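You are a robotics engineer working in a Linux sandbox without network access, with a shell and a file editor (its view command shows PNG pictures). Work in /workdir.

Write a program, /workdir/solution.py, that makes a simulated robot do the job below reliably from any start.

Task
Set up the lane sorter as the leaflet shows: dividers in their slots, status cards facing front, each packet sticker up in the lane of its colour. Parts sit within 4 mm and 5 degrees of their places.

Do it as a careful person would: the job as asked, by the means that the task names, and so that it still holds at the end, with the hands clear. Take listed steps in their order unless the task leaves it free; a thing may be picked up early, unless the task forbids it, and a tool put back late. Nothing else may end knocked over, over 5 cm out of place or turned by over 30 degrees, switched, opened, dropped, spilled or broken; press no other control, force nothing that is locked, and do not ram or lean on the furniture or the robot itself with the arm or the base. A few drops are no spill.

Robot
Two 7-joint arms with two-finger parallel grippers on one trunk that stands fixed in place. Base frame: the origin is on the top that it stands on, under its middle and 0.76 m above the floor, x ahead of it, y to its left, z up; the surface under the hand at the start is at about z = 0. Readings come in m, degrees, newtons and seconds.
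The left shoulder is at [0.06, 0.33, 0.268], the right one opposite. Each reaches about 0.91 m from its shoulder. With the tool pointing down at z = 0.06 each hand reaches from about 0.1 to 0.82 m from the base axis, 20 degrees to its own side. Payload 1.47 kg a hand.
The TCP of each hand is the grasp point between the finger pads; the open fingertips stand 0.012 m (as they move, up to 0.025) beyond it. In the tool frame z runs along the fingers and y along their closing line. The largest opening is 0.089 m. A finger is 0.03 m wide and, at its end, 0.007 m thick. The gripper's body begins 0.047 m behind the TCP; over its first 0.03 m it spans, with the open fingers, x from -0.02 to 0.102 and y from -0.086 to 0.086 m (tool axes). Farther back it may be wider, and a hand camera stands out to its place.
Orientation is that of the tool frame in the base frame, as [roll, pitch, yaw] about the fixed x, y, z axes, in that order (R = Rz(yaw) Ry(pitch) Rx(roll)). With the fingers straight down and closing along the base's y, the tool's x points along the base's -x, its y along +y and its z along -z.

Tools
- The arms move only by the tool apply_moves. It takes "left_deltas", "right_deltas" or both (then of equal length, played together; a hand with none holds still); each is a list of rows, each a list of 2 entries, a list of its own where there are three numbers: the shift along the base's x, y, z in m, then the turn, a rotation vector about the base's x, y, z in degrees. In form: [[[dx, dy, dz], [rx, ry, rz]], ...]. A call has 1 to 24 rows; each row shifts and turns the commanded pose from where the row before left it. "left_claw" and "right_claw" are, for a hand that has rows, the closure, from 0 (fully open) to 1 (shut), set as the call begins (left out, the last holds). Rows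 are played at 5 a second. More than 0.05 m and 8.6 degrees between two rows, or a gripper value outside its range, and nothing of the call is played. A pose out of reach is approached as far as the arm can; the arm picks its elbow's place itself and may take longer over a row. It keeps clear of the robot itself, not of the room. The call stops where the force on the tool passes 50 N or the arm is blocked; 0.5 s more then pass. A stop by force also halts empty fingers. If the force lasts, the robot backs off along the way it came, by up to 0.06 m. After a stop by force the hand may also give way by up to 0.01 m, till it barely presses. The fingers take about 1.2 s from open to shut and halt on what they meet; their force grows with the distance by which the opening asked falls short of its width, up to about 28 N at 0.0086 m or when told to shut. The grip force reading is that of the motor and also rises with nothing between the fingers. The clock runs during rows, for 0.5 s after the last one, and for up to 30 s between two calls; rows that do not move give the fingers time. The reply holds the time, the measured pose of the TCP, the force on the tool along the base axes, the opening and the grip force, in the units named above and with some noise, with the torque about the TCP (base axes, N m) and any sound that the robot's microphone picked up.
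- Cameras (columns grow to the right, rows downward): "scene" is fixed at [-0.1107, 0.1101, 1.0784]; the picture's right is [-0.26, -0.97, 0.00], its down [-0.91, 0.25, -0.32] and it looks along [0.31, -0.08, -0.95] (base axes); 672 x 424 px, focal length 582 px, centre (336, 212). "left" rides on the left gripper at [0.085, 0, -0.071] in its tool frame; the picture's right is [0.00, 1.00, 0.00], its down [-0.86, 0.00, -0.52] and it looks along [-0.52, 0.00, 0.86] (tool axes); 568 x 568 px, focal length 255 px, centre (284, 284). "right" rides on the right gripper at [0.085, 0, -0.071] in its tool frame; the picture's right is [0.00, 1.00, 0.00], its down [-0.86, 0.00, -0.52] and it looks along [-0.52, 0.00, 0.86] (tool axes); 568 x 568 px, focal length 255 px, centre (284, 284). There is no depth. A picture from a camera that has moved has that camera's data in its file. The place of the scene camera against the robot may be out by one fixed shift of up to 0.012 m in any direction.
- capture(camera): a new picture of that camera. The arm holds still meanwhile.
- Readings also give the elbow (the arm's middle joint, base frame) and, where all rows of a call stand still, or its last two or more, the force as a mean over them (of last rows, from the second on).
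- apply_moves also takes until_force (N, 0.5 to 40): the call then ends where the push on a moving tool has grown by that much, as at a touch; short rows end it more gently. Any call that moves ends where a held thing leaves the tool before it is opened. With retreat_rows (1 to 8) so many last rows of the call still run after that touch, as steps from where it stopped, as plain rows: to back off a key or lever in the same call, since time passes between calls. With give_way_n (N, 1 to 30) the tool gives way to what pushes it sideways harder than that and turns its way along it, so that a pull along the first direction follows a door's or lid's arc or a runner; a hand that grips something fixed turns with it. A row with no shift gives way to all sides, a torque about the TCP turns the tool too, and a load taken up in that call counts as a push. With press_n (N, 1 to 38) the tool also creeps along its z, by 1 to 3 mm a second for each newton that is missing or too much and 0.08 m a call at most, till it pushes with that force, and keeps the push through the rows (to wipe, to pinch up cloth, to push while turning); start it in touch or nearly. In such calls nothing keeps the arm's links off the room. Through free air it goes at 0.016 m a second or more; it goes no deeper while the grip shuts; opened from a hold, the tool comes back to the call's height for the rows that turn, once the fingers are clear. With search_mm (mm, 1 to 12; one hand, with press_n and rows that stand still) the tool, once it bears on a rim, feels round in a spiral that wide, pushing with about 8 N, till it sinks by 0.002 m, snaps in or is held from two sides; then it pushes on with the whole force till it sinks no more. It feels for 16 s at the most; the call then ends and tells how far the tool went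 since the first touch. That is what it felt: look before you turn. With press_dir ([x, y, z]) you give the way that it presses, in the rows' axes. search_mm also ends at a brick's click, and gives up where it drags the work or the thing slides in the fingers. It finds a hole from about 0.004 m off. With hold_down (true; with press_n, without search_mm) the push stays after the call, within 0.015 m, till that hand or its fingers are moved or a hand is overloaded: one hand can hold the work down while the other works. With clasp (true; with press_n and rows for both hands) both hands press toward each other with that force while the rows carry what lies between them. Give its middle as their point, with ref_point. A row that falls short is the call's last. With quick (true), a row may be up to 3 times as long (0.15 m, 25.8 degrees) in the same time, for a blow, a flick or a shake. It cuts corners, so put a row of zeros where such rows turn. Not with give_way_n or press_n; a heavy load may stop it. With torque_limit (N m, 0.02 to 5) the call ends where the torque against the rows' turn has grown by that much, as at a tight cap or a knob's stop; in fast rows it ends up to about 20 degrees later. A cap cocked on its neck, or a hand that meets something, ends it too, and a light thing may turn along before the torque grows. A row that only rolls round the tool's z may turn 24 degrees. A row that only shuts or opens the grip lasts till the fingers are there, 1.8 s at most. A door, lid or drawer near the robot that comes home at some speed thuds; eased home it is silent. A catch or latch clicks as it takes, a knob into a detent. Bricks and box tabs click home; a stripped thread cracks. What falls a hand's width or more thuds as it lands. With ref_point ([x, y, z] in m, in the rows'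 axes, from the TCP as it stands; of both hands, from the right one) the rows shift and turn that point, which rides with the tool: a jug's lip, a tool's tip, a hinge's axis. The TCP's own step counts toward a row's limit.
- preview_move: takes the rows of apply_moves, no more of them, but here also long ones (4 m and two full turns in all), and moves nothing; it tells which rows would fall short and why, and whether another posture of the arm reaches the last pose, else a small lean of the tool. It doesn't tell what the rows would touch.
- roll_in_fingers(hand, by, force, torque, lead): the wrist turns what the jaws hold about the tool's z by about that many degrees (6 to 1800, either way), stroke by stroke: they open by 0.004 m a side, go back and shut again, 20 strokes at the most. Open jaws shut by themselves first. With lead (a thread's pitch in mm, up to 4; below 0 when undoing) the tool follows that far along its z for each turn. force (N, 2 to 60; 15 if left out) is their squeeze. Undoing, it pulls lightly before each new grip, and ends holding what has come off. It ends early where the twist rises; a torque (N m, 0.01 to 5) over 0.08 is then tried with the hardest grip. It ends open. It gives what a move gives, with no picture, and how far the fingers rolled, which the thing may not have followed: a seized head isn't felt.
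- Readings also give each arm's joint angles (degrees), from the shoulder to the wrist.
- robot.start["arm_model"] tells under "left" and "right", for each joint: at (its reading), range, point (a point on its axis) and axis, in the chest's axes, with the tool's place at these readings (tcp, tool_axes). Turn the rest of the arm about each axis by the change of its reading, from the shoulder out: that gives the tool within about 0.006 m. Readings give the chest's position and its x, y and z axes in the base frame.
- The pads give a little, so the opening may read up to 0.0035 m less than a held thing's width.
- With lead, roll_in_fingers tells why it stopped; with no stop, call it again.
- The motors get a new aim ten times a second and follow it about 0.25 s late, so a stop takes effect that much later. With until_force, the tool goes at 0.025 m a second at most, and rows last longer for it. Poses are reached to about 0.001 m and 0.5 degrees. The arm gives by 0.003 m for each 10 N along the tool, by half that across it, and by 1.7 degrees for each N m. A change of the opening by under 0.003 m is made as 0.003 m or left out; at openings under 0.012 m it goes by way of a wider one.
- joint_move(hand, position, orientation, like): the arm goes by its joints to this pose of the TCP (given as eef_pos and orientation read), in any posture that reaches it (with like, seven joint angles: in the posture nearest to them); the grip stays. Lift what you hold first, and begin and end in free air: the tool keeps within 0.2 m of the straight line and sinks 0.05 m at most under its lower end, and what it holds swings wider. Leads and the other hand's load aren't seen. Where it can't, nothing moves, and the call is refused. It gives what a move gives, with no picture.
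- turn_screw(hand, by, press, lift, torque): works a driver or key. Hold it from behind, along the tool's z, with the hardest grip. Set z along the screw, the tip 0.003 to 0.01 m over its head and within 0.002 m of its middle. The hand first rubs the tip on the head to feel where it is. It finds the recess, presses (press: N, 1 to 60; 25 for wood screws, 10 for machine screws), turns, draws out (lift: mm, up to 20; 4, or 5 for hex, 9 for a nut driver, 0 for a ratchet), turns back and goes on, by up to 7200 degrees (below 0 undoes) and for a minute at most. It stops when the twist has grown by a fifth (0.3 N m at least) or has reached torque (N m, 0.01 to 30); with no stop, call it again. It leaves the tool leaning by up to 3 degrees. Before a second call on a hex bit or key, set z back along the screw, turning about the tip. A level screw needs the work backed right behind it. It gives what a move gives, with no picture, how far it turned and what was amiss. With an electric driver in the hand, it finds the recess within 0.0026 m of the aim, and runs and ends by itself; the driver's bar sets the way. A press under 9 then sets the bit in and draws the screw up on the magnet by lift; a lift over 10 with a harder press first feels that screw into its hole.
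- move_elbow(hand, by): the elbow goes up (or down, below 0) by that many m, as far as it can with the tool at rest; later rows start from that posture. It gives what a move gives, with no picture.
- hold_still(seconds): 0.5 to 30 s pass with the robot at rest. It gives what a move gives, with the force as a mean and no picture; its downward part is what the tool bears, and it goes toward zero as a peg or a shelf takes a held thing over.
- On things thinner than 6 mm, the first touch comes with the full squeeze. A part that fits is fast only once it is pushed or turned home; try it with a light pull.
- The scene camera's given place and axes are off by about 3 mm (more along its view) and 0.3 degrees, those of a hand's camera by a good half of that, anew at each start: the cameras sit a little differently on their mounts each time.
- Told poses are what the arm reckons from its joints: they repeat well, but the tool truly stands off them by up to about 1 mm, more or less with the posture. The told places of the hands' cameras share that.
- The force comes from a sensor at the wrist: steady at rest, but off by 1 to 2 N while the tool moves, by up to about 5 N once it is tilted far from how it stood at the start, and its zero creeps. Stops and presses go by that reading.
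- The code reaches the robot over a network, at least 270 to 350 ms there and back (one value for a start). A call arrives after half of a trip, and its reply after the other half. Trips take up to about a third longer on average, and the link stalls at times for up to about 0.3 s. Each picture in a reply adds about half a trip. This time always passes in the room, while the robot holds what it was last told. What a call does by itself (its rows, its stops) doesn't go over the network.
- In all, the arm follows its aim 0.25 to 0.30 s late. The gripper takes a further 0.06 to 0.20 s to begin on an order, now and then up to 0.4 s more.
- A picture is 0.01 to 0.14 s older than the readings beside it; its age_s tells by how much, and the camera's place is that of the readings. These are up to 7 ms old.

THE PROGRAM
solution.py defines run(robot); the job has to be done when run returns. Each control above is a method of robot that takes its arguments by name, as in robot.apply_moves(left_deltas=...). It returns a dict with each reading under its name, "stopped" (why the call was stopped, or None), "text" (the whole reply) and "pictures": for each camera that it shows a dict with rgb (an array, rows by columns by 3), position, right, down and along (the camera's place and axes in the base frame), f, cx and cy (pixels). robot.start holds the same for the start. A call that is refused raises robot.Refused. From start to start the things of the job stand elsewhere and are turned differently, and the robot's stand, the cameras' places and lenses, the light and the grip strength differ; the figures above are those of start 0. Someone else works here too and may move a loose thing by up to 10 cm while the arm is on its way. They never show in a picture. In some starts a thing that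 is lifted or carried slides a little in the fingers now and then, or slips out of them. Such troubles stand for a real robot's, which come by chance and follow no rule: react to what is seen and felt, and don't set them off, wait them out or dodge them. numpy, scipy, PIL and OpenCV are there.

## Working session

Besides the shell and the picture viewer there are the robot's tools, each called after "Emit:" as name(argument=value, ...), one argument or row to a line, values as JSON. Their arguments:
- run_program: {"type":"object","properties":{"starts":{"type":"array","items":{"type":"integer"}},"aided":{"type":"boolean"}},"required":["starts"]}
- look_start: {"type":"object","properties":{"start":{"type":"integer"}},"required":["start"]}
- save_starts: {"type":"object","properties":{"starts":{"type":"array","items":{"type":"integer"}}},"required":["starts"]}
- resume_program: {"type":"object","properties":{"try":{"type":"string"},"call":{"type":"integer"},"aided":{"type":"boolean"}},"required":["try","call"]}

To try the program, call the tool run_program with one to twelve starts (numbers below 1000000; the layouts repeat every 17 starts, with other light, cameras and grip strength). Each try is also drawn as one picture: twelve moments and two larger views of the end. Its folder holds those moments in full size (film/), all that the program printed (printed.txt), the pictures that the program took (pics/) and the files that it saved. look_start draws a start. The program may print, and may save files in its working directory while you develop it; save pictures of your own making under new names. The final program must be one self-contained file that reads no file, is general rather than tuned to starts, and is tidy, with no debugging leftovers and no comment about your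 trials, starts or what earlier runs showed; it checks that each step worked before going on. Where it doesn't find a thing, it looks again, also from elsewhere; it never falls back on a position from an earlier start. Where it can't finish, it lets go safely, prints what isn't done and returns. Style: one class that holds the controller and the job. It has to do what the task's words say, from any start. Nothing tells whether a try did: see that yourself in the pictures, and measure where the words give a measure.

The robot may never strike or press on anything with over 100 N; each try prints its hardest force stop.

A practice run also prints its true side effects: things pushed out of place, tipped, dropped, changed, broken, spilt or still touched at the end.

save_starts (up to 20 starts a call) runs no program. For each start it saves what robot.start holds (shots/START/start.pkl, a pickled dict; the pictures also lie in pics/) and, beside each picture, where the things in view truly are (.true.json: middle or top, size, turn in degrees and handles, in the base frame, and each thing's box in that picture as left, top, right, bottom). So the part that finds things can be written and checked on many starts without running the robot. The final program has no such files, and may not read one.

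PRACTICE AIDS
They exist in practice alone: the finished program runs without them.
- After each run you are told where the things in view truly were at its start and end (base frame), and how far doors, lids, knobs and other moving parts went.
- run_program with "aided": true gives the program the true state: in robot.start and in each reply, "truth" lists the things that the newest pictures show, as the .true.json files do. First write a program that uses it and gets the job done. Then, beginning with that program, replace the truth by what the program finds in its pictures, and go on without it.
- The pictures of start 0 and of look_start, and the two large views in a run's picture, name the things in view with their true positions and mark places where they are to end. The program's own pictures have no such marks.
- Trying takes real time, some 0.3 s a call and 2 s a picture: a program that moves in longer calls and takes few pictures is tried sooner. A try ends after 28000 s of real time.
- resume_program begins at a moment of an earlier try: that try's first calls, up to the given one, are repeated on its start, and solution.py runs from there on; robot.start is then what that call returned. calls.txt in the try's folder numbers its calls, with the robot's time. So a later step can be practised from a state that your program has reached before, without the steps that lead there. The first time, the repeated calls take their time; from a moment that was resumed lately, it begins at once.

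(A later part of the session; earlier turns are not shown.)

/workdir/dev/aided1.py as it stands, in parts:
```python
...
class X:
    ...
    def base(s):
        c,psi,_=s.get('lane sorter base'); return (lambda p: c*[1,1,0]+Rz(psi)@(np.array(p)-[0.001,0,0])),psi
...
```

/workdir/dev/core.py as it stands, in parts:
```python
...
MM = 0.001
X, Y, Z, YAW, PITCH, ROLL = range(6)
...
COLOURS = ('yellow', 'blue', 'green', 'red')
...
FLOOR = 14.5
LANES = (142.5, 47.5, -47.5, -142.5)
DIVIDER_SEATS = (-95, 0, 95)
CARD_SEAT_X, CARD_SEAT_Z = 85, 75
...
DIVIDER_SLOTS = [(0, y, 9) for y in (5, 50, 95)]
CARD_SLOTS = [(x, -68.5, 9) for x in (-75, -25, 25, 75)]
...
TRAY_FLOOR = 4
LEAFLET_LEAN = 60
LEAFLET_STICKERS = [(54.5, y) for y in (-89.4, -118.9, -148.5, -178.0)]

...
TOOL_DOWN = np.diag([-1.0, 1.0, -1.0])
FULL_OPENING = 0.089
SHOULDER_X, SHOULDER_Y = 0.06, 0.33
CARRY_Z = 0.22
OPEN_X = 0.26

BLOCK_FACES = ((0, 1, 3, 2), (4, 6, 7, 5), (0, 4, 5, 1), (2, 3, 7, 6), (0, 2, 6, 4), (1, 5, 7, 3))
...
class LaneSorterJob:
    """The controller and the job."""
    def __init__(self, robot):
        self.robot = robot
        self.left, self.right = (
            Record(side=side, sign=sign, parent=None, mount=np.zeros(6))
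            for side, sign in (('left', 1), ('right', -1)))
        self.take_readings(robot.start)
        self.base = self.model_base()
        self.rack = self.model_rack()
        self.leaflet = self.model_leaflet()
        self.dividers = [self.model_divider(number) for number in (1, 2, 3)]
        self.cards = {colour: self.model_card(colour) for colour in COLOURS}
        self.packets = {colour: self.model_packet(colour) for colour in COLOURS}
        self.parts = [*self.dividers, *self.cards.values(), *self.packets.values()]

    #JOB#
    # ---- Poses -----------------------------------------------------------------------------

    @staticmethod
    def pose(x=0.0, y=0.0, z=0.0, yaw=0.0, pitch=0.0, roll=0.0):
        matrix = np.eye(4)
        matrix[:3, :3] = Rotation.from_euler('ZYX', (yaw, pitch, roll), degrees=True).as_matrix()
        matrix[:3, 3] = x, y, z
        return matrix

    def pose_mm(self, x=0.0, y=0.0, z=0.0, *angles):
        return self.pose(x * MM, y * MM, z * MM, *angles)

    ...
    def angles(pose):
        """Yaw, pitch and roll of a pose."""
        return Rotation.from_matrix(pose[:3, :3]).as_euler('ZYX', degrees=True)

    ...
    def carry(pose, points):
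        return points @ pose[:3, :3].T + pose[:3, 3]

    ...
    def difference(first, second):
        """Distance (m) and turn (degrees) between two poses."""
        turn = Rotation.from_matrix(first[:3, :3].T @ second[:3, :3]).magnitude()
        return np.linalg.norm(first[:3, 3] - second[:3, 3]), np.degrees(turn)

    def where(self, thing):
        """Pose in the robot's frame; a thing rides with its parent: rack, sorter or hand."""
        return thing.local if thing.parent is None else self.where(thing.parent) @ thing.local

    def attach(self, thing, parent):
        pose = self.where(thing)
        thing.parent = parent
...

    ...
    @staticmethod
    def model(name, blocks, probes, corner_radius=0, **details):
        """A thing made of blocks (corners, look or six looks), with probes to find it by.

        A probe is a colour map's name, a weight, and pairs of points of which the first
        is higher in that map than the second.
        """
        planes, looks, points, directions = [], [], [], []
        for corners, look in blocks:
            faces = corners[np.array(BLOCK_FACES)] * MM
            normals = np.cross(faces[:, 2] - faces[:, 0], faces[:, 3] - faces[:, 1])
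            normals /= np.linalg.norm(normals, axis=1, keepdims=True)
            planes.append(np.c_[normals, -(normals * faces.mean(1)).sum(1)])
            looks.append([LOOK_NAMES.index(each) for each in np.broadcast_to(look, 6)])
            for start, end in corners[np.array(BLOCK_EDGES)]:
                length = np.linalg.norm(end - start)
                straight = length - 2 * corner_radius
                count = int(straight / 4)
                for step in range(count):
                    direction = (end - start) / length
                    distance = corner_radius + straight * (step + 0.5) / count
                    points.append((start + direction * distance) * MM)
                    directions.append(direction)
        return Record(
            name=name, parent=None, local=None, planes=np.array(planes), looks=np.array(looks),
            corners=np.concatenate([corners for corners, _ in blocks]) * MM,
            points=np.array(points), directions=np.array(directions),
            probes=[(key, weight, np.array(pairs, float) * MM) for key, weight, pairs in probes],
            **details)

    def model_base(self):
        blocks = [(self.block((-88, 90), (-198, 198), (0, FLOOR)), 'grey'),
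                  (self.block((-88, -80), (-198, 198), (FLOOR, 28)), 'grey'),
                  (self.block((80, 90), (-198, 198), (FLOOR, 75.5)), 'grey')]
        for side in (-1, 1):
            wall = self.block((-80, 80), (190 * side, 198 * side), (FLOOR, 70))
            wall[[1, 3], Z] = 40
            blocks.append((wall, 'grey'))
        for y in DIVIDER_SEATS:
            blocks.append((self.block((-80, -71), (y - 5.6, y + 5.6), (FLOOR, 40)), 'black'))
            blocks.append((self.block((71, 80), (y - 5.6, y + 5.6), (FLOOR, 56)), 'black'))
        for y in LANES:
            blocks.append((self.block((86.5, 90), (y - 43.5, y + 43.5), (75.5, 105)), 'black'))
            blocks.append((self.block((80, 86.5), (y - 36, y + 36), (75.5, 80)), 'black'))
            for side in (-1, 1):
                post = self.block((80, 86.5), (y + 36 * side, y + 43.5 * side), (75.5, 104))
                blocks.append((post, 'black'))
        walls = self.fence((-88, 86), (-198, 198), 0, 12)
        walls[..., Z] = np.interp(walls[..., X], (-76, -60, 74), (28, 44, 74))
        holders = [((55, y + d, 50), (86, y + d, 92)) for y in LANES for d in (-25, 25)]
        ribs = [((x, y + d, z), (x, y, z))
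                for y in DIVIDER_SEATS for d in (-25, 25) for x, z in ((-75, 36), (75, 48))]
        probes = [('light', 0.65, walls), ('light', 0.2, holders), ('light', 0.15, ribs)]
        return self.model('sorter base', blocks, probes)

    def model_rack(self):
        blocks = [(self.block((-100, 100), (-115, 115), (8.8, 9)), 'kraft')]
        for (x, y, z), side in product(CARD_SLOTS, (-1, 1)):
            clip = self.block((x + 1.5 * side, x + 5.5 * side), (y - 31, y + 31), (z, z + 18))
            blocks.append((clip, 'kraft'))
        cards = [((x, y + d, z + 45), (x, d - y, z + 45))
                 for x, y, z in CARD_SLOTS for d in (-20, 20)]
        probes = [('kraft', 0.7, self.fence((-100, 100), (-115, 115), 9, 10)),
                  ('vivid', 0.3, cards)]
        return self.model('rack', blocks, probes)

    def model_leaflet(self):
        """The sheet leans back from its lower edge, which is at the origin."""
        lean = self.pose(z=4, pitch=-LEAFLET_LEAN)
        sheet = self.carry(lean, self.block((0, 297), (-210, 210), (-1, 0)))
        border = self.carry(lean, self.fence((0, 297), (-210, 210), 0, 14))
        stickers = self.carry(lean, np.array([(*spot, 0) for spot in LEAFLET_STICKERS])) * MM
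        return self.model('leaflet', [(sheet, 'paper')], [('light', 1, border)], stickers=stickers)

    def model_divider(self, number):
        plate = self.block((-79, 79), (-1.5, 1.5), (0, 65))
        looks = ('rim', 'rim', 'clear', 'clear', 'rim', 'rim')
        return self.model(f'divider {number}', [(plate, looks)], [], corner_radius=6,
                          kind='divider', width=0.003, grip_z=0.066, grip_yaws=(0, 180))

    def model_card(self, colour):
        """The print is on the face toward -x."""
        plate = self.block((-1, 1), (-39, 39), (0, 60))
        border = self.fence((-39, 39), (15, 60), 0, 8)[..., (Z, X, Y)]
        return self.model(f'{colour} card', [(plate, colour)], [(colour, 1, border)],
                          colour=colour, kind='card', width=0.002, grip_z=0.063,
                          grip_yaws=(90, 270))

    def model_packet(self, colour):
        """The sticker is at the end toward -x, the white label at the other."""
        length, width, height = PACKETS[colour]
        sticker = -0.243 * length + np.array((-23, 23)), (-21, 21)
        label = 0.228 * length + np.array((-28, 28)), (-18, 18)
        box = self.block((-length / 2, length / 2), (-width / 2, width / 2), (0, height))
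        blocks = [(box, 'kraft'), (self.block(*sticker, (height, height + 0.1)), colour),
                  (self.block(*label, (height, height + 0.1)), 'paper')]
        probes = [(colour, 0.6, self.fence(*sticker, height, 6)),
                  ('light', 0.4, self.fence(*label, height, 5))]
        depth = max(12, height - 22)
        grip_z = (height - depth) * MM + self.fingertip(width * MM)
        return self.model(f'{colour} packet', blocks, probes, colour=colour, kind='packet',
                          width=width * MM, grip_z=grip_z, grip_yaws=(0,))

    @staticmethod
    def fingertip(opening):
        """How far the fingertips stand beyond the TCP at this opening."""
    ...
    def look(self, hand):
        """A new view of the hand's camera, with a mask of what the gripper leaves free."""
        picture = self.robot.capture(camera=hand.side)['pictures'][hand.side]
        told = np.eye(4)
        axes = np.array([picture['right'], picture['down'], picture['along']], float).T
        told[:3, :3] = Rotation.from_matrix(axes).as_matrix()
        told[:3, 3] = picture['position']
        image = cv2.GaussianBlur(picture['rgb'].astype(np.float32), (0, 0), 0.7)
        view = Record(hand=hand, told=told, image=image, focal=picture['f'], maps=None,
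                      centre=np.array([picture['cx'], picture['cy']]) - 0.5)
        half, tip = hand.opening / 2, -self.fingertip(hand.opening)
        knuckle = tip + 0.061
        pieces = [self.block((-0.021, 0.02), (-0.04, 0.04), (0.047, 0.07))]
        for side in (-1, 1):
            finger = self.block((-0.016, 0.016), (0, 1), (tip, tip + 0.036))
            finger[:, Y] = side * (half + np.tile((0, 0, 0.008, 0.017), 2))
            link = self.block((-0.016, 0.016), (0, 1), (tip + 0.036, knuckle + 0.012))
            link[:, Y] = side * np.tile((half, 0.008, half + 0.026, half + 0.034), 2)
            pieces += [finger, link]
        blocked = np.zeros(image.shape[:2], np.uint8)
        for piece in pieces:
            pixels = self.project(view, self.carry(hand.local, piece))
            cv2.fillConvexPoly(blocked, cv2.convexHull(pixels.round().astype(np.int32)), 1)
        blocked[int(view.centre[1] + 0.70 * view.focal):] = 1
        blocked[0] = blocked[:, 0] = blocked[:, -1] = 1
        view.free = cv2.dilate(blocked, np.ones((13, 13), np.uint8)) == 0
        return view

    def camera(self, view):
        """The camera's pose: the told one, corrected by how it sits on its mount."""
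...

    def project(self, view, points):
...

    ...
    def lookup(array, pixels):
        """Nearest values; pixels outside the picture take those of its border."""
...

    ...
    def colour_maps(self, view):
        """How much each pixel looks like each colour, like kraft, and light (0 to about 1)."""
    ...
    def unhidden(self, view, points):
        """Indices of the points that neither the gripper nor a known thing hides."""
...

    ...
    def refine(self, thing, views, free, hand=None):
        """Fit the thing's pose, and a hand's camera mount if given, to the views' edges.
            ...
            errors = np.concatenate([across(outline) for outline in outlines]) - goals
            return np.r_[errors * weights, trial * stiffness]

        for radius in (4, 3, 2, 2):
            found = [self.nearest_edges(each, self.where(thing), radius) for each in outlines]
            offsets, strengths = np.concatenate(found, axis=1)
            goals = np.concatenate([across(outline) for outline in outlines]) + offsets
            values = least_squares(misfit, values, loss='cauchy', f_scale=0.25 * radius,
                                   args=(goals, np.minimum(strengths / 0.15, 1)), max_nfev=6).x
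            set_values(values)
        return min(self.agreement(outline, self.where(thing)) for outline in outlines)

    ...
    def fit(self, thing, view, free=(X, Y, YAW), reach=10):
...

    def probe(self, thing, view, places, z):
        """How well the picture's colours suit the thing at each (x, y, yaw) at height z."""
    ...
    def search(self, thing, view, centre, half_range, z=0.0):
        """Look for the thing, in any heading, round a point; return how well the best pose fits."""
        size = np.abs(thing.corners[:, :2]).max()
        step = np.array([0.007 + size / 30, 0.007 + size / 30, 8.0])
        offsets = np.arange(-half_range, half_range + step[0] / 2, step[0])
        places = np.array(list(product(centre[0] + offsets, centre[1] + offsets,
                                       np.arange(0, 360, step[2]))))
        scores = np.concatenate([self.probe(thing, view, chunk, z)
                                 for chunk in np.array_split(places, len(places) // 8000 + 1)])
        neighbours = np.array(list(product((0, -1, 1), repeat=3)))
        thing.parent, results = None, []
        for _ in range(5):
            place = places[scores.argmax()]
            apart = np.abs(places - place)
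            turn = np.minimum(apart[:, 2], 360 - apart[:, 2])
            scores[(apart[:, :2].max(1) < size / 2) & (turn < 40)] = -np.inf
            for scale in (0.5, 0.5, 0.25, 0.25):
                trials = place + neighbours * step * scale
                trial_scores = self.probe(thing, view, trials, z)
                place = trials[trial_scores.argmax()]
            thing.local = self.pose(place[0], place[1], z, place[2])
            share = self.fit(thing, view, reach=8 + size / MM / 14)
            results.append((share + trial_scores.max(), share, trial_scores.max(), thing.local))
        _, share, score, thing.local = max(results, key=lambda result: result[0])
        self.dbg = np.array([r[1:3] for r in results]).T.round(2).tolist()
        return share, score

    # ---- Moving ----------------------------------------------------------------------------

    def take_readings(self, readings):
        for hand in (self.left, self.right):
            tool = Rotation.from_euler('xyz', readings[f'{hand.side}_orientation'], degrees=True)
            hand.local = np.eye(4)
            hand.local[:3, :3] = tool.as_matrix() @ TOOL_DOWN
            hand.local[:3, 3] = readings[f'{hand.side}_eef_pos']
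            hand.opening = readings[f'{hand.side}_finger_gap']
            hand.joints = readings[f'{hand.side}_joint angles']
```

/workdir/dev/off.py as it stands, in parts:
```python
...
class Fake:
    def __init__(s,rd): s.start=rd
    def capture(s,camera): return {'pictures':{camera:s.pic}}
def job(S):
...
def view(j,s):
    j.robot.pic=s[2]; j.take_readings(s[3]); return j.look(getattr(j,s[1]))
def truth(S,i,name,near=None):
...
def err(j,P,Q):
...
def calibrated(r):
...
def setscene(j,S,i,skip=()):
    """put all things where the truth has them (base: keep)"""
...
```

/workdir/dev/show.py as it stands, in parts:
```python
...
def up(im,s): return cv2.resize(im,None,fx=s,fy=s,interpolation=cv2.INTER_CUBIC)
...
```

```bash
cd /workdir && python3 - <<'E'
s=open('dev/core.py').read()
def sub(a,b,new):
    global s
    i=s.index(a); k=s.index(b,i) if b else len(s); s=s[:i]+new+s[k:]
s=s.replace("lean = self.pose(z=4, pitch=-LEAFLET_LEAN)","lean = self.pose(z=8, pitch=-LEAFLET_LEAN)")
s=s.replace(", max_nfev=6).x",", max_nfev=12).x")
s=s.replace("""        picture = self.robot.capture(""","""        self.take_readings(self.robot.hold_still(seconds=0.5))
        picture = self.robot.capture(""")
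s=s.replace("Record(side=side, sign=sign, parent=None, mount=np.zeros(6))","Record(side=side, sign=sign, parent=None, load=None, mount=np.zeros(6))")
sub("        _, share, score, thing.local = max(","    # ---- Moving",'''        _, share, score, thing.local = max(results, key=lambda result: result[0])
        self.dbg = np.array([r[1:3] for r in results]).T.round(2).tolist()
        return share > thing.agreement and score > 0.4 and share + score > 1

    def track(self, thing, view, free=(X, Y, YAW), reach=10):
        """Fit the thing near where it was last; if it isn't there, change nothing."""
        before = thing.local
        found = self.fit(thing, view, free, reach) > thing.agreement
        if not found:
            thing.local = before
        return found

    def turn_by_print(self, card, view):
        """Turn the card's model round if the face in view says that the print is on the other."""
        pose = self.where(card)
        side = np.sign((np.linalg.inv(pose) @ self.camera(view))[X, 3])
        contrasts = []
        for z in np.arange(31, 47, 2):
            row = self.carry(pose, MM * np.array([(side, y, z) for y in range(-30, 31)]))
            row = row[self.unhidden(view, row)]
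            if len(row) > 30:
                brightness = self.lookup(view.image, self.project(view, row)).max(1)
                dark, bright = np.percentile(brightness, (10, 80))
                contrasts.append(1 - dark / bright)
        self.dbg = np.round(contrasts, 2)
        if len(contrasts) >= 3 and (np.mean(contrasts) > PRINT_CONTRAST) != (side < 0):
            card.local = card.local @ self.pose(yaw=180)

''')
s=s.replace("'''Look for the thing","'''Look for the thing")
s=s.replace('"""Look for the thing, in any heading, round a point; return how well the best pose fits."""','"""Look for the thing, in any heading, round a point; say whether it is found."""')
s=s.replace("return self.model('sorter base', blocks, probes)","return self.model('sorter base', blocks, probes, agreement=0.4)")
s=s.replace("return self.model('rack', blocks, probes)","return self.model('rack', blocks, probes, agreement=0.3)")
s=s.replace("return self.model('leaflet', [(sheet, 'paper')], [('light', 1, border)], stickers=stickers)","return self.model('leaflet', [(sheet, 'paper')], [('light', 1, border)], agreement=0.15,\n                          stickers=stickers)")
s=s.replace("def model(name, blocks, probes, corner_radius=0, **details):","def model(name, blocks, probes, agreement=0.5, corner_radius=0, **details):")
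s=s.replace("""        is higher in that map than the second.
""","""        is higher in that map than the second. Agreement is the share of its edges that
        must show in a picture for it to count as seen.
""")
s=s.replace("            points=np.array(points), directions=np.array(directions),\n","            points=np.array(points), directions=np.array(directions), agreement=agreement,\n")
sub("        return self.model(f'divider {number}'","    def model_card",'''        return self.model(f'divider {number}', [(plate, looks)], [], corner_radius=6,
                          kind='divider', hand=self.left, width=0.003, height=0.065,
                          grip_z=0.066, grip_yaws=(0, 180), done=False)

''')
sub("        return self.model(f'{colour} card'","    def model_packet",'''        return self.model(f'{colour} card', [(plate, colour)], [(colour, 1, border)],
                          kind='card', hand=self.left, width=0.002, height=0.06,
                          grip_z=0.063, grip_yaws=(90, 270), done=False)

''')
sub("        return self.model(f'{colour} packet'","    @staticmethod\n    def fingertip",'''        return self.model(f'{colour} packet', blocks, probes,
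                          kind='packet', hand=self.right, width=width * MM, height=height * MM,
                          grip_z=grip_z, grip_yaws=(0,), done=False)

''')
s=s.replace("OPEN_X = 0.26\n","OPEN_X = 0.26  # from here outward a hand can turn without meeting the robot\n")
s=s.replace("LEAFLET_LEAN = 60\n","PRINT_CONTRAST = 0.17\nLEAFLET_LEAN = 60\n")
s=s.replace("    #JOB#\n",'''    # ---- The job ---------------------------------------------------------------------------

    def run(self):
        try:
            self.prepare()
            for _ in range(3):
                for part in self.parts:
                    if not part.done:
                        self.install(part)
                if self.inspect():
                    break
        except (RuntimeError, self.robot.Refused) as trouble:
            print(f'Stopped: {trouble}.')
        self.finish()

    def prepare(self):
        """Find the sorter, read the leaflet and give each part its seat."""
        self.use(self.right)
        self.locate(self.right, self.base, (0.29, 0.0))
        self.calibrate(self.right)
        order = self.read_leaflet()
        print('Lanes from left to right:', ', '.join(order))
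        for divider, y in zip(self.dividers, DIVIDER_SEATS):
            divider.seat = self.pose_mm(0, y, FLOOR)
        for colour, y in zip(order, LANES):
            self.cards[colour].seat = self.pose_mm(CARD_SEAT_X, y, CARD_SEAT_Z)
            self.packets[colour].seat = self.pose_mm(0, y, FLOOR)
        self.parts = [*self.dividers, *(self.cards[colour] for colour in order),
                      *(self.packets[colour] for colour in order)]
        self.use(self.left)
        self.calibrate(self.left)

    def calibrate(self, hand):
        """Learn how the hand's camera sits on its mount, from three views of the sorter."""
        for attempt in range(3):
            x, y = self.base.local[:2, 3]
            views, poses = [], []
            for aside, z, yaw in ((0.06, 0.22, 30), (0, 0.28, 120), (-0.06, 0.22, 210)):
                self.travel(hand, self.pose(max(x, OPEN_X), y + hand.sign * aside, z,
                                            hand.sign * (yaw + 15 * attempt)))
                views.append(self.look(hand))
                if self.track(self.base, views[-1]):
                    poses.append(self.base.local)
            if len(poses) == 3 and all(self.difference(poses[0], pose)[0] < 0.012
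                                       for pose in poses):
                self.refine(self.base, views, (X, Y, YAW), hand)
                if self.refine(self.base, views, (X, Y, YAW), hand) > self.base.agreement:
                    return
            hand.mount = np.zeros(6)
            self.locate(hand, self.base, (x, y))
        raise RuntimeError(f'the views of the {hand.side} camera do not agree')

    def read_leaflet(self):
        """The colours of the lanes from left to right, from the leaflet's view from above."""
        x, y = self.base.local[:2, 3]
        for ahead, aside in ((0.14, -0.05), (0.2, -0.1), (0.08, 0.05), (0.14, -0.2), (0.14, 0.2)):
            self.travel(self.right, self.pose(min(x + ahead, 0.48), y + aside, 0.32, 0, -20))
            view = self.look(self.right)
            if not self.search(self.leaflet, view, (x + 0.2, y), 0.22):
                continue
            maps = self.colour_maps(view)
            pixels = self.project(view, self.carry(self.leaflet.local, self.leaflet.stickers))
            for order in permutations(COLOURS):
                if all(self.lookup(maps[colour], pixel) > 0.3
                       for colour, pixel in zip(order, pixels)):
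                    return order
        raise RuntimeError('the leaflet cannot be read')

    def install(self, part):
        """Bring a part to its seat; after any trouble look for it anew and start over."""
        hand = part.hand
        self.use(hand)
        lost = part.local is None
        for _ in range(8):
            if lost:
                self.find(hand, part)
            try:
                self.pick(hand, part)
                self.place(hand, part)
                part.done = self.check(hand, part)
                if part.done:
                    return
                print(f'The {part.name} does not sit right yet.')
                lost = False
            except RuntimeError as trouble:
                print(f'The {part.name}: {trouble}.')
                self.put_back(hand)
                lost = True
        raise RuntimeError(f'the {part.name} will not go to its seat')

    def pick(self, hand, part):
        grip = self.choose_grip(hand, part)
        in_sorter = part.parent is self.base
        opening = part.width + (0.008 if in_sorter and part.kind == 'packet' else 0.02)
        view = self.look_at(hand, part, grip, opening)
        if not self.track(part, view):
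            raise RuntimeError('it is not where it was')
        if part.kind == 'card':
            self.turn_by_print(part, view)
            grip = self.choose_grip(hand, part)
        self.travel(hand, self.upright(self.where(part) @ grip, 0.19))
        self.reach(hand, self.upright(self.where(part) @ grip, rise=0.04))
        self.confirm(hand, part)
        goal = self.upright(self.where(part) @ grip)
        if self.feel_down(hand, goal, 3) and hand.local[Z, 3] > goal[Z, 3] + 0.004:
            raise RuntimeError('the fingers met something')
        self.confirm(hand, part)
        self.set_opening(hand, part.width - 0.006 if part.kind == 'packet' else 0)
        if not self.holds(hand, part):
            self.set_opening(hand, opening)
            raise RuntimeError('the grip missed')
        part.origin = Record(parent=part.parent, local=part.local, opening=opening)
        self.attach(part, hand)
        hand.load = part
        # The fingers centre the part and square it up.
        held = np.linalg.inv(grip)
        held[(X, Z), 3] = part.local[(X, Z), 3]
        part.local = held
        self.move(hand, self.upright(hand.local, rise=0.035), step=0.015)

    def confirm(self, hand, part):
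        """Make sure from close by that the part stands in line between the fingers."""
        free = {'divider': (Y, YAW), 'card': (X, YAW), 'packet': (X, Y, YAW, Z)}[part.kind]
        if not self.track(part, self.look(hand), free, reach=5):
            raise RuntimeError('it is not between the fingers')

    def place(self, hand, part):
        """Lower the held part into its seat, and let go once it bears there."""
        for attempt in range(4):
            goal = self.where(self.base) @ part.seat @ np.linalg.inv(part.local)
            viewpoint = self.upright(goal, 0.2 if part.kind == 'card' else 0.19)
            if part.kind == 'card':
                viewpoint[:2, 3] += 0.4 * (self.base.local[:2, 3] - viewpoint[:2, 3])
                viewpoint[Z, 3] = CARRY_Z
            self.travel(hand, viewpoint)
            view = self.look(hand)
            if not self.track(self.base, view):
                self.locate(hand, self.base, self.base.local[:2, 3])
                continue
            if part.kind == 'packet' and not self.track(part, view, (Z, X, PITCH), reach=14):
                continue
            goal = self.where(self.base) @ part.seat @ np.linalg.inv(part.local)
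            self.travel(hand, self.upright(goal, viewpoint[Z, 3]))
            clearance = {'divider': 0.085, 'card': 0.055, 'packet': 0.03}[part.kind]
            self.reach(hand, self.pose(z=clearance) @ goal)
            touched = self.feel_down(hand, self.pose(z=-0.006) @ goal,
                                     3 if part.kind == 'packet' else 5)
            # A plate that has slid down in the fingers bears early; the check after it tells.
            allowance = 0.005 if part.kind == 'packet' else 0.009 if attempt == 0 else 0.022
            if touched and hand.local[Z, 3] < goal[Z, 3] + allowance:
                self.let_go(hand, self.base)
                return
            print(f'The {part.name} did not come to rest in its seat; lifting it again.')
        raise RuntimeError('it does not go in')

    def check(self, hand, part):
        """Look at a part that was just let go, and say whether it sits in its seat."""
        view = self.look_at(hand, part, np.linalg.inv(self.where(part)) @ hand.local)
        return self.is_seated(part, view, 0.0025)

    def is_seated(self, part, view, tolerance):
        before = part.local
        if part.kind == 'packet':
            seen = self.track(part, view, (X, Y, YAW, Z))
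        else:
            part.local = part.seat
            seen = self.track(part, view, (Z, PITCH) if part.kind == 'divider' else (Z, ROLL, Y))
            if part.kind == 'card':
                self.turn_by_print(part, view)
            tolerance = 0.004
        distance, turn = self.difference(part.local, part.seat)
        if not seen:
            part.local = before
        return seen and distance < tolerance and turn < 3

    def inspect(self):
        """Look into each lane once more, and mark what has left its seat as not done."""
        hand = self.right
        self.use(hand)
        for packet in self.packets.values():
            grip = self.pose(z=packet.grip_z)
            view = self.look_at(hand, packet, grip, FULL_OPENING)
            for part in self.parts:
                if abs(part.seat[Y, 3] - packet.seat[Y, 3]) < 0.05:
                    part.doubted = not self.is_seated(part, view, 0.0035)
                    if part.doubted:
                        print(f'The {part.name} looks out of place.')
        return all(part.done for part in self.parts)

    def finish(self):
        for hand in (self.left, self.right):
            try:
                self.put_back(hand)
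                self.park(hand)
            except (RuntimeError, self.robot.Refused) as trouble:
                print(f'The {hand.side} hand could not be cleared away: {trouble}.')
        undone = [part.name for part in self.parts if not part.done]
        print('Not done: ' + ', '.join(undone) if undone else 'The lane sorter is set up.')

    # ---- Looking for things ----------------------------------------------------------------

    def locate(self, hand, thing, centre, z=0.0):
        """Search for a thing round a point, from one viewpoint after another."""
        x, y = centre
        before = thing.local
        for aside, height, yaw in ((0, 0.34, 20), (0, 0.3, 110), (0, 0.32, 200),
                                   (-0.15, 0.36, 160), (0.12, 0.38, 60)):
            self.travel(hand, self.pose(np.clip(x, OPEN_X, 0.42), y + hand.sign * aside, height,
                                        hand.sign * yaw))
            if self.search(thing, self.look(hand), centre, 0.24, z):
                return
            thing.local = before
        raise RuntimeError(f'the {thing.name} is not to be seen')

    def find(self, hand, part):
        """Find a part that is still to be installed."""
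        beside = self.base.local[:2, 3] + (0.05, hand.sign * 0.35)
        if part.kind == 'packet':
            centre = beside if part.local is None else self.where(part)[:2, 3]
            self.locate(hand, part, centre, TRAY_FLOOR * MM)
            return
        self.locate(hand, self.rack, beside if self.rack.local is None else self.rack.local[:2, 3])
        for aside, yaw in ((-0.04, 180), (0.02, 150), (-0.08, 90)):
            x, y = self.rack.local[:2, 3]
            self.travel(hand, self.pose(max(x, OPEN_X), y + aside, CARRY_Z, yaw))
            view = self.look(hand)
            self.track(self.rack, view)
            if self.take_stock(view, part):
                return
        raise RuntimeError(f'the {part.name} is not in the rack')

    def take_stock(self, view, wanted):
        """Tell the plates that are not yet installed their slots; say whether one is the wanted."""
        waiting = [part for part in self.parts if part.kind != 'packet' and not part.done]
        for part in waiting:
            part.parent, part.local = self.rack, None
        slots = list(DIVIDER_SLOTS)
        for part in waiting:
            if part.kind == 'card':
                poses = [self.rack.local @ self.pose_mm(*slot) for slot in CARD_SLOTS]
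                places = np.array([(*pose[:2, 3], self.angles(pose)[0]) for pose in poses])
                scores = self.probe(part, view, places, poses[0][Z, 3])
                choices = [CARD_SLOTS[index] for index in np.argsort(-scores)]
            else:
                choices = slots
            while choices and part.local is None:
                part.local = self.pose_mm(*choices.pop(0))
                if not self.track(part, view):
                    part.local = None
        return wanted.local is not None

    def look_at(self, hand, part, grip, opening=None):
        """A view of a part from above, of a plate from a little aside; it finds the sorter too."""
        for _ in range(3):
            viewpoint = self.upright(self.where(part) @ grip, 0.21)
            if part.kind != 'packet':
                centre = self.base.local[:2, 3] if part.parent is self.base else (1, 0)
                aside = viewpoint[:2, Y] * 0.06
                viewpoint[:2, 3] += aside * np.copysign(1, aside @ (centre - viewpoint[:2, 3]))
            self.travel(hand, viewpoint, opening)
            view = self.look(hand)
            if part.parent is not self.base or self.track(self.base, view):
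                return view
            self.locate(hand, self.base, self.base.local[:2, 3])
        raise RuntimeError('the sorter cannot be made out')

    # ---- Gripping --------------------------------------------------------------------------

    def choose_grip(self, hand, part):
        """The hand's pose in the part's frame that suits both taking it and seating it."""
        seats = [part.seat]
        if part.kind == 'divider':
            seats.append(part.seat @ self.pose(yaw=180))
        choices = []
        for yaw, seat in product(part.grip_yaws, seats):
            grip = self.pose(z=part.grip_z, yaw=yaw)
            goal = self.base.local @ seat @ grip
            over_cards = (seat @ grip)[X, X] < -0.5 and any(c.done for c in self.cards.values())
            if not over_cards:
                strain = self.strain(hand, self.where(part) @ grip) + self.strain(hand, goal)
                choices.append((strain, grip, seat, goal))
        choices.sort(key=lambda choice: choice[0])
        _, grip, part.seat, _ = next(
            (choice for choice in choices if self.in_reach(hand, choice[3])), choices[0])
        return grip

    def set_opening(self, hand, opening):
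        self.move(hand, hand.local, opening=opening)

    @staticmethod
    def holds(hand, part):
        return max(part.width - 0.0045, 0.001) < hand.opening < part.width + 0.004

    def let_go(self, hand, support):
        part, hand.load = hand.load, None
        self.attach(part, support)
        self.set_opening(hand, part.width + (0.005 if part.kind == 'packet' else 0.018))

    def put_back(self, hand):
        """Set down what the hand still holds where it was taken from."""
        part = hand.load
        if part is None:
            return
        support = part.origin.parent
        pose = part.origin.local if support is None else support.local @ part.origin.local
        goal = pose @ np.linalg.inv(part.local)
        self.travel(hand, self.upright(goal, CARRY_Z))
        self.reach(hand, self.pose(z=0.06) @ goal)
        self.feel_down(hand, self.pose(z=-0.006) @ goal, 3)
        self.let_go(hand, support)

''')
sub("    def take_readings(self","",'''    def take_readings(self, readings):
        """Keep the hands' state; raise if one of them has lost what it held."""
        for hand in (self.left, self.right):
            tool = Rotation.from_euler('xyz', readings[f'{hand.side}_orientation'], degrees=True)
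            hand.local = np.eye(4)
            hand.local[:3, :3] = tool.as_matrix() @ TOOL_DOWN
            hand.local[:3, 3] = readings[f'{hand.side}_eef_pos']
            hand.opening = readings[f'{hand.side}_finger_gap']
            hand.joints = readings[f'{hand.side}_joint angles']
        for hand in (self.left, self.right):
            if hand.load is not None and not self.holds(hand, hand.load):
                self.attach(hand.load, None)
                hand.load = None
                raise RuntimeError('it slipped out of the fingers')

    def upright(self, pose, z=None, rise=0.0):
        """The pose with the fingers straight down, at height z or raised by so much."""
        height = pose[Z, 3] + rise if z is None else z
        return self.pose(*pose[:2, 3], height, self.angles(pose)[0])

    @staticmethod
    def wrist_angle(hand, stance):
        """What the last joint reads at a stance while the elbow is up."""
        bearing = np.arctan2(stance[Y] - hand.sign * SHOULDER_Y, stance[X] - SHOULDER_X)
        return hand.sign * (stance[YAW] - np.degrees(bearing)) - 180

    def stance(self, hand, pose, wrist):
        """A pose as (x, y, z, yaw, pitch, roll), its yaw wound to bring the wrist near an angle."""
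        stance = np.r_[pose[:3, 3], self.angles(pose)]
        stance[YAW] += hand.sign * 360 * round((wrist - self.wrist_angle(hand, stance)) / 360)
        return stance

    def strain(self, hand, pose):
        """How awkward a pose is: the wrist near its end, or the camera near a shoulder."""
        wrist = self.wrist_angle(hand, self.stance(hand, pose, WRIST_MIDDLE))
        x, y, _ = self.carry(pose, np.array((-0.11, 0, 0)))
        room = np.hypot(x - SHOULDER_X, abs(y) - SHOULDER_Y)
        return (0.05 * abs(wrist) + max(abs(wrist - WRIST_MIDDLE) - 110, 0)
                + 2000 * max(0.15 - room, 0))

    def route(self, hand, goal):
        """Stances that lead to a pose: up, out into the open, across, in, and down."""
        start = self.stance(hand, hand.local, hand.joints[6])
        end = self.stance(hand, goal, hand.joints[6])
        if abs(self.wrist_angle(hand, end) - WRIST_MIDDLE) > 188:
            end = self.stance(hand, goal, WRIST_MIDDLE)
        across = np.linalg.norm(end[:2] - start[:2])
        turn = abs(end[YAW] - start[YAW])
        if across < 0.012 and turn < 5:
            return [start, end]
        height = max(start[Z], end[Z], CARRY_Z - 0.015)
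        above_start, above_end = (np.r_[each[:2], height, each[3:]] for each in (start, end))
        stances = [above_start, above_end, end]
        if across > 0.12 or turn > 30:
            stances[1:1] = [np.r_[max(each[X], OPEN_X), each[1:]]
                            for each in (above_start, above_end)]
        route = [start]
        for stance in stances:
            if np.abs((stance - route[-1]) / (MM, MM, MM, 0.5, 0.5, 0.5)).max() < 4:
                route[max(len(route) - 1, 1):] = [stance] if len(route) > 1 else []
            else:
                route.append(stance)
        return route

    def rows(self, start, end, step, turn=8):
        """Rows of at most so many m and degrees that lead from one stance to another."""
        change = end - start
        count = int(max(np.linalg.norm(change[:3]) / step, np.linalg.norm(change[3:]) / turn)) + 1
        poses = [self.pose(*stance) for stance in np.linspace(start, end, count + 1)]
        return [[(after[:3, 3] - before[:3, 3]).tolist(),
                 Rotation.from_matrix(after[:3, :3] @ before[:3, :3].T)
                 .as_rotvec(degrees=True).tolist()] for before, after in zip(poses, poses[1:])]

    def in_reach(self, hand, goal):
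        route = self.route(hand, goal)
        rows = [row for start, end in zip(route, route[1:]) for row in self.rows(start, end, 1, 90)]
        return 'fall short' not in self.robot.preview_move(**{f'{hand.side}_deltas': rows})['text']

    def go(self, hand, stance, step=0.04, opening=None, **options):
        """Go straight to a stance; return why the robot stopped, if it did."""
        rows = self.rows(self.stance(hand, hand.local, hand.joints[6]), stance, step)
        if opening is not None:
            options[f'{hand.side}_claw'] = float(np.clip(1 - opening / FULL_OPENING, 0, 1))
        for first in range(0, len(rows), 24):
            options[f'{hand.side}_deltas'] = rows[first:first + 24]
            reply = self.robot.apply_moves(**options)
            self.take_readings(reply)
            if reply['stopped']:
                return reply['stopped']
        return None

    def move(self, hand, goal, **options):
        """Go straight to a pose that is near."""
        return self.go(hand, self.stance(hand, goal, hand.joints[6]), **options)

    def is_at(self, hand, goal):
        distance, turn = self.difference(hand.local, goal)
        return distance < 0.004 and turn < 2

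    def reach(self, hand, goal):
        """Go straight through free air to a pose that is near, and make sure to be there."""
        if self.move(hand, goal, step=0.025) or not self.is_at(hand, goal):
            raise RuntimeError('the hand did not get where it should')

    def feel_down(self, hand, goal, force):
        """Go slowly to a pose; say whether the hand touched something on the way."""
        touched = self.move(hand, goal, step=0.005, until_force=force)
        if not touched and not self.is_at(hand, goal):
            raise RuntimeError('the arm cannot reach down')
        return bool(touched)

    def travel(self, hand, goal, opening=None):
        """Take the hand to a pose in free air, over everything that stands on the table."""
        route = self.route(hand, goal)
        for index, stance in enumerate(route[1:], 1):
            stopped = self.go(hand, stance, opening=opening if index == len(route) - 1 else None)
            if stopped:
                raise RuntimeError(f'the {hand.side} arm was stopped on its way')
            twisted = abs(hand.joints[2]) > 80 and stance[X] >= OPEN_X and stance[Z] > 0.2
            if twisted or not self.is_at(hand, self.pose(*stance)):
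                self.change_posture(hand, stance)
        if opening is not None and abs(hand.opening - opening) > 0.003:
            self.set_opening(hand, opening)

    def change_posture(self, hand, stance):
        """Go to a stance by the joints, well above the table, in the posture with the elbow up."""
        high = max(stance[Z], 0.3)
        self.move(hand, self.pose(z=high - hand.local[Z, 3]) @ hand.local)
        wrist = self.wrist_angle(hand, stance)
        like = [wrist + 180 - hand.sign * stance[YAW], -25, 0, hand.joints[3], 0, 75,
                np.clip(wrist, -170, 170)]
        tool = Rotation.from_matrix(self.pose(*stance)[:3, :3] @ TOOL_DOWN)
        try:
            self.take_readings(self.robot.joint_move(
                hand=hand.side, position=[float(stance[X]), float(stance[Y]), float(high)],
                orientation=tool.as_euler('xyz', degrees=True).tolist(),
                like=[float(angle) for angle in like]))
        except self.robot.Refused as refusal:
            raise RuntimeError(f'the {hand.side} arm cannot get there') from refusal
        self.reach(hand, self.pose(*stance))

    def park(self, hand):
        goal = self.pose(0.3, hand.sign * 0.5, 0.4, hand.sign * 170)
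        if not self.is_at(hand, goal):
            self.travel(hand, goal)

    def use(self, hand):
        """Make room for this hand by parking the other."""
        self.park(self.right if hand is self.left else self.left)


def run(robot):
    LaneSorterJob(robot).run()
''')
s=s.replace("CARRY_Z = 0.22\n","WRIST_MIDDLE = -15\nCARRY_Z = 0.22\n")
open('dev/core.py','w').write(s)
o=open('dev/off.py').read()
o=o.replace("    def capture(s,camera)","    def hold_still(s,seconds): return s.rd\n    def capture(s,camera)").replace("j.take_readings(s[3]);","j.robot.rd=s[3];")
open('dev/off.py','w').write(o)
E
cat > /tmp/t8.py <<'E'
import sys; sys.path.insert(0,'/workdir/dev')
from off import *
for r in ('007_start2','007_start8','007_start9','007_start13'):
    S,j=calibrated(r); print(r)
    o=[]
    for i in (9,12,19,22,25,28,33,36,39,42):
        v=view(j,S[i]); setscene(j,S,i)
        for c,cd in j.cards.items():
            a=j.fit(cd,v,reach=4); D=np.linalg.inv(cd.local)@j.camera(v)
            if cd.local[2,3]>0.05: front=(np.linalg.inv(j.base.local)@j.camera(v))[0,3]<0.085
            else: front=j.camera(v)[0,3]<cd.local[0,3]
            if a>0.5 and abs(D[0,3])>0.035:
                j.turn_by_print(cd,v)
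                if len(j.dbg)>2: o.append(f"{'F' if front else 'b'}{c[0]}{abs(D[0,3])*1000:.0f}:{j.dbg.mean():.2f}")
    print('  ',*sorted(o))
    o=[]
    for i in (13,14,17,18,33,36,39,42):
        v=view(j,S[i]); setscene(j,S,i); j.fit(j.base,v)
        sg=1 if np.cos(np.radians(j.angles(j.base.local)[0]))>0 else -1
        n=1 if i<15 else 2 if i<19 else 3
        for k,d in enumerate(j.dividers): d.parent=j.base; d.local=j.pose_mm(0,sg*95*(k-1),FLOOR) if k<n else None
        for d in j.dividers[:n]:
            off=abs((np.linalg.inv(j.where(d))@j.camera(v))[1,3])
            if off<0.1:
                P=d.local; a=j.fit(d,v,(Z,PITCH)); e=err(j,d.local,P); o.append(f'{i}:{a:.2f}({e[2]:.1f},{e[4]:.1f})'); d.local=P
    print('  ',*o); o=[]
    for i,c in zip((32,35,38,41),COLOURS):
        v=view(j,S[i]); setscene(j,S,i); p=j.packets[c]; T=p.local; p.local=T@j.pose_mm(3,0,7); a=j.fit(p,v,(Z,X,PITCH),14); o.append(f'{a:.2f}{err(j,p.local,T)[[0,2,4]]}')
        v=view(j,S[i+1]); setscene(j,S,i+1); T=p.local; a=j.fit(p,v,(X,Y,YAW,Z)); o.append(f'{a:.2f}{err(j,p.local,T)[:4]}')
    print('  ',*o)
E
python3 /tmp/t8.py
```

```text
007_start2
   Fb100:0.35 Fb169:0.51 Fb171:0.47 Fg170:0.43 Fg170:0.50 Fr169:0.43 Fr171:0.49 Fr50:0.25 Fr99:0.29 Fy169:0.54 Fy174:0.55 bg154:0.12 bg160:0.02 bg163:0.02 bg51:0.08 br51:0.14 br59:0.02 br62:0.02 by109:0.02 by111:0.02
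   13:0.61(-0.4,0.2) 14:0.59(-0.2,0.2) 17:0.57(-0.1,0.0) 18:0.56(-0.2,-0.0) 33:0.53(1.6,0.4) 36:0.43(1.8,1.1) 36:0.76(-1.5,0.1) 39:0.51(-0.4,0.4) 39:0.68(-2.3,0.8) 42:0.55(1.1,-0.0)
   0.22[-10.9  10.5   0.2] 0.99[ 1.3  3.1 -1.6 -0.4] 0.23[-10.8  11.1   2.1] 0.93[ 2.4  2.9 -1.7 -0.5] 0.32[-0.4 12.  -2. ] 0.99[ 2.8  3.  -2.9 -0.4] 0.56[ 2.   5.1 -1.4] 0.90[ 2.   3.  -1.3 -0.5]
007_start8
   Fb102:0.44 Fb168:0.42 Fb169:0.46 Fg169:0.42 Fg171:0.44 Fr101:0.40 Fr168:0.40 Fr171:0.45 Fr52:0.32 Fy168:0.48 Fy170:0.52 bg150:0.13 bg162:0.05 bg163:0.05 bg48:0.07 br49:0.13 br61:0.02 br61:0.04 by111:0.02 by111:0.02
   13:1.00(-1.2,0.3) 14:1.00(-1.3,0.4) 17:1.00(-1.2,0.3) 18:1.00(-1.3,0.4) 33:0.77(-1.6,-0.3) 36:0.83(-2.6,0.3) 36:0.76(-1.8,-0.1) 39:0.57(-0.9,1.3) 39:0.44(0.8,1.4) 42:0.43(-0.5,-1.7)
   0.65[ 2.2 -1.8 -1. ] 0.98[ 0.6 -0.  -1.  -0.4] 0.45[ 0.5 -0.7 -0.4] 0.92[ 0.5 -0.  -1.4 -0. ] 0.71[ 1.8 -1.2 -1. ] 1.00[ 1.3  0.  -1.8  0.2] 0.88[ 1.3 -0.8 -0.8] 0.87[ 0.   0.5 -1.  -0.1]
007_start9
   Fb173:0.54 Fb177:0.50 Fg171:0.54 Fg175:0.47 Fr171:0.50 Fr172:0.45 Fr49:0.28 Fr99:0.37 Fy170:0.60 Fy172:0.60 bg155:0.09 bg160:0.02 bg161:0.01 bg52:0.05 br52:0.12 br58:0.06 br60:0.04 by108:0.04 by111:0.04
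   13:0.54(-0.2,0.8) 14:0.56(-0.0,0.8) 17:0.49(0.4,0.7) 18:0.49(0.5,0.8) 33:0.63(-2.3,1.2) 36:0.57(-0.7,1.6) 36:0.63(-2.8,1.4) 39:0.46(1.6,1.4) 39:0.51(-1.1,0.4) 42:0.44(0.6,0.8)
   0.66[ 2.  -1.1 -0.6] 0.99[ 1.8 -0.9 -1.4  0. ] 0.42[ 1.6 -0.7 -0.3] 0.95[ 1.4 -0.3 -1.5 -0.3] 0.75[ 2.  -1.5 -1.2] 0.98[ 0.8 -0.4 -1.7 -0.2] 0.51[ 1.8 -0.5 -0.9] 0.85[ 0.7  0.  -0.7 -0.2]
007_start13
   Fb170:0.45 Fg170:0.48 Fg175:0.41 Fr100:0.29 Fr174:0.41 Fr198:0.47 Fr47:0.24 bg149:0.13 bg167:0.02 bg168:0.01 bg53:0.07 br48:0.09 br62:0.02 br63:0.02 by109:0.01 by111:0.01
   13:0.40(-3.8,-2.8) 14:0.43(-4.1,-2.8) 17:0.40(-3.5,-2.5) 18:0.40(-3.8,-2.6) 33:0.48(0.0,-0.1) 36:0.76(-2.2,-0.0) 36:0.48(0.7,0.0) 39:0.71(-2.5,0.1) 39:0.51(-0.8,-0.0) 42:0.61(0.0,1.4)
   0.56[ 2.3 -0.1 -0.2] 0.86[ 1.6  0.2 -0.3  0.1] 0.60[ 2.4 -1.4 -1.1] 0.97[ 1.2  0.8 -0.7  0.1] 0.48[ 0.9 -0.7 -0.4] 0.98[ 1.5  0.9 -1.8 -0. ] 0.39[ 1.4 -2.9  2.6] 0.54[ 6.2  1.1  0.7 -1. ]
```

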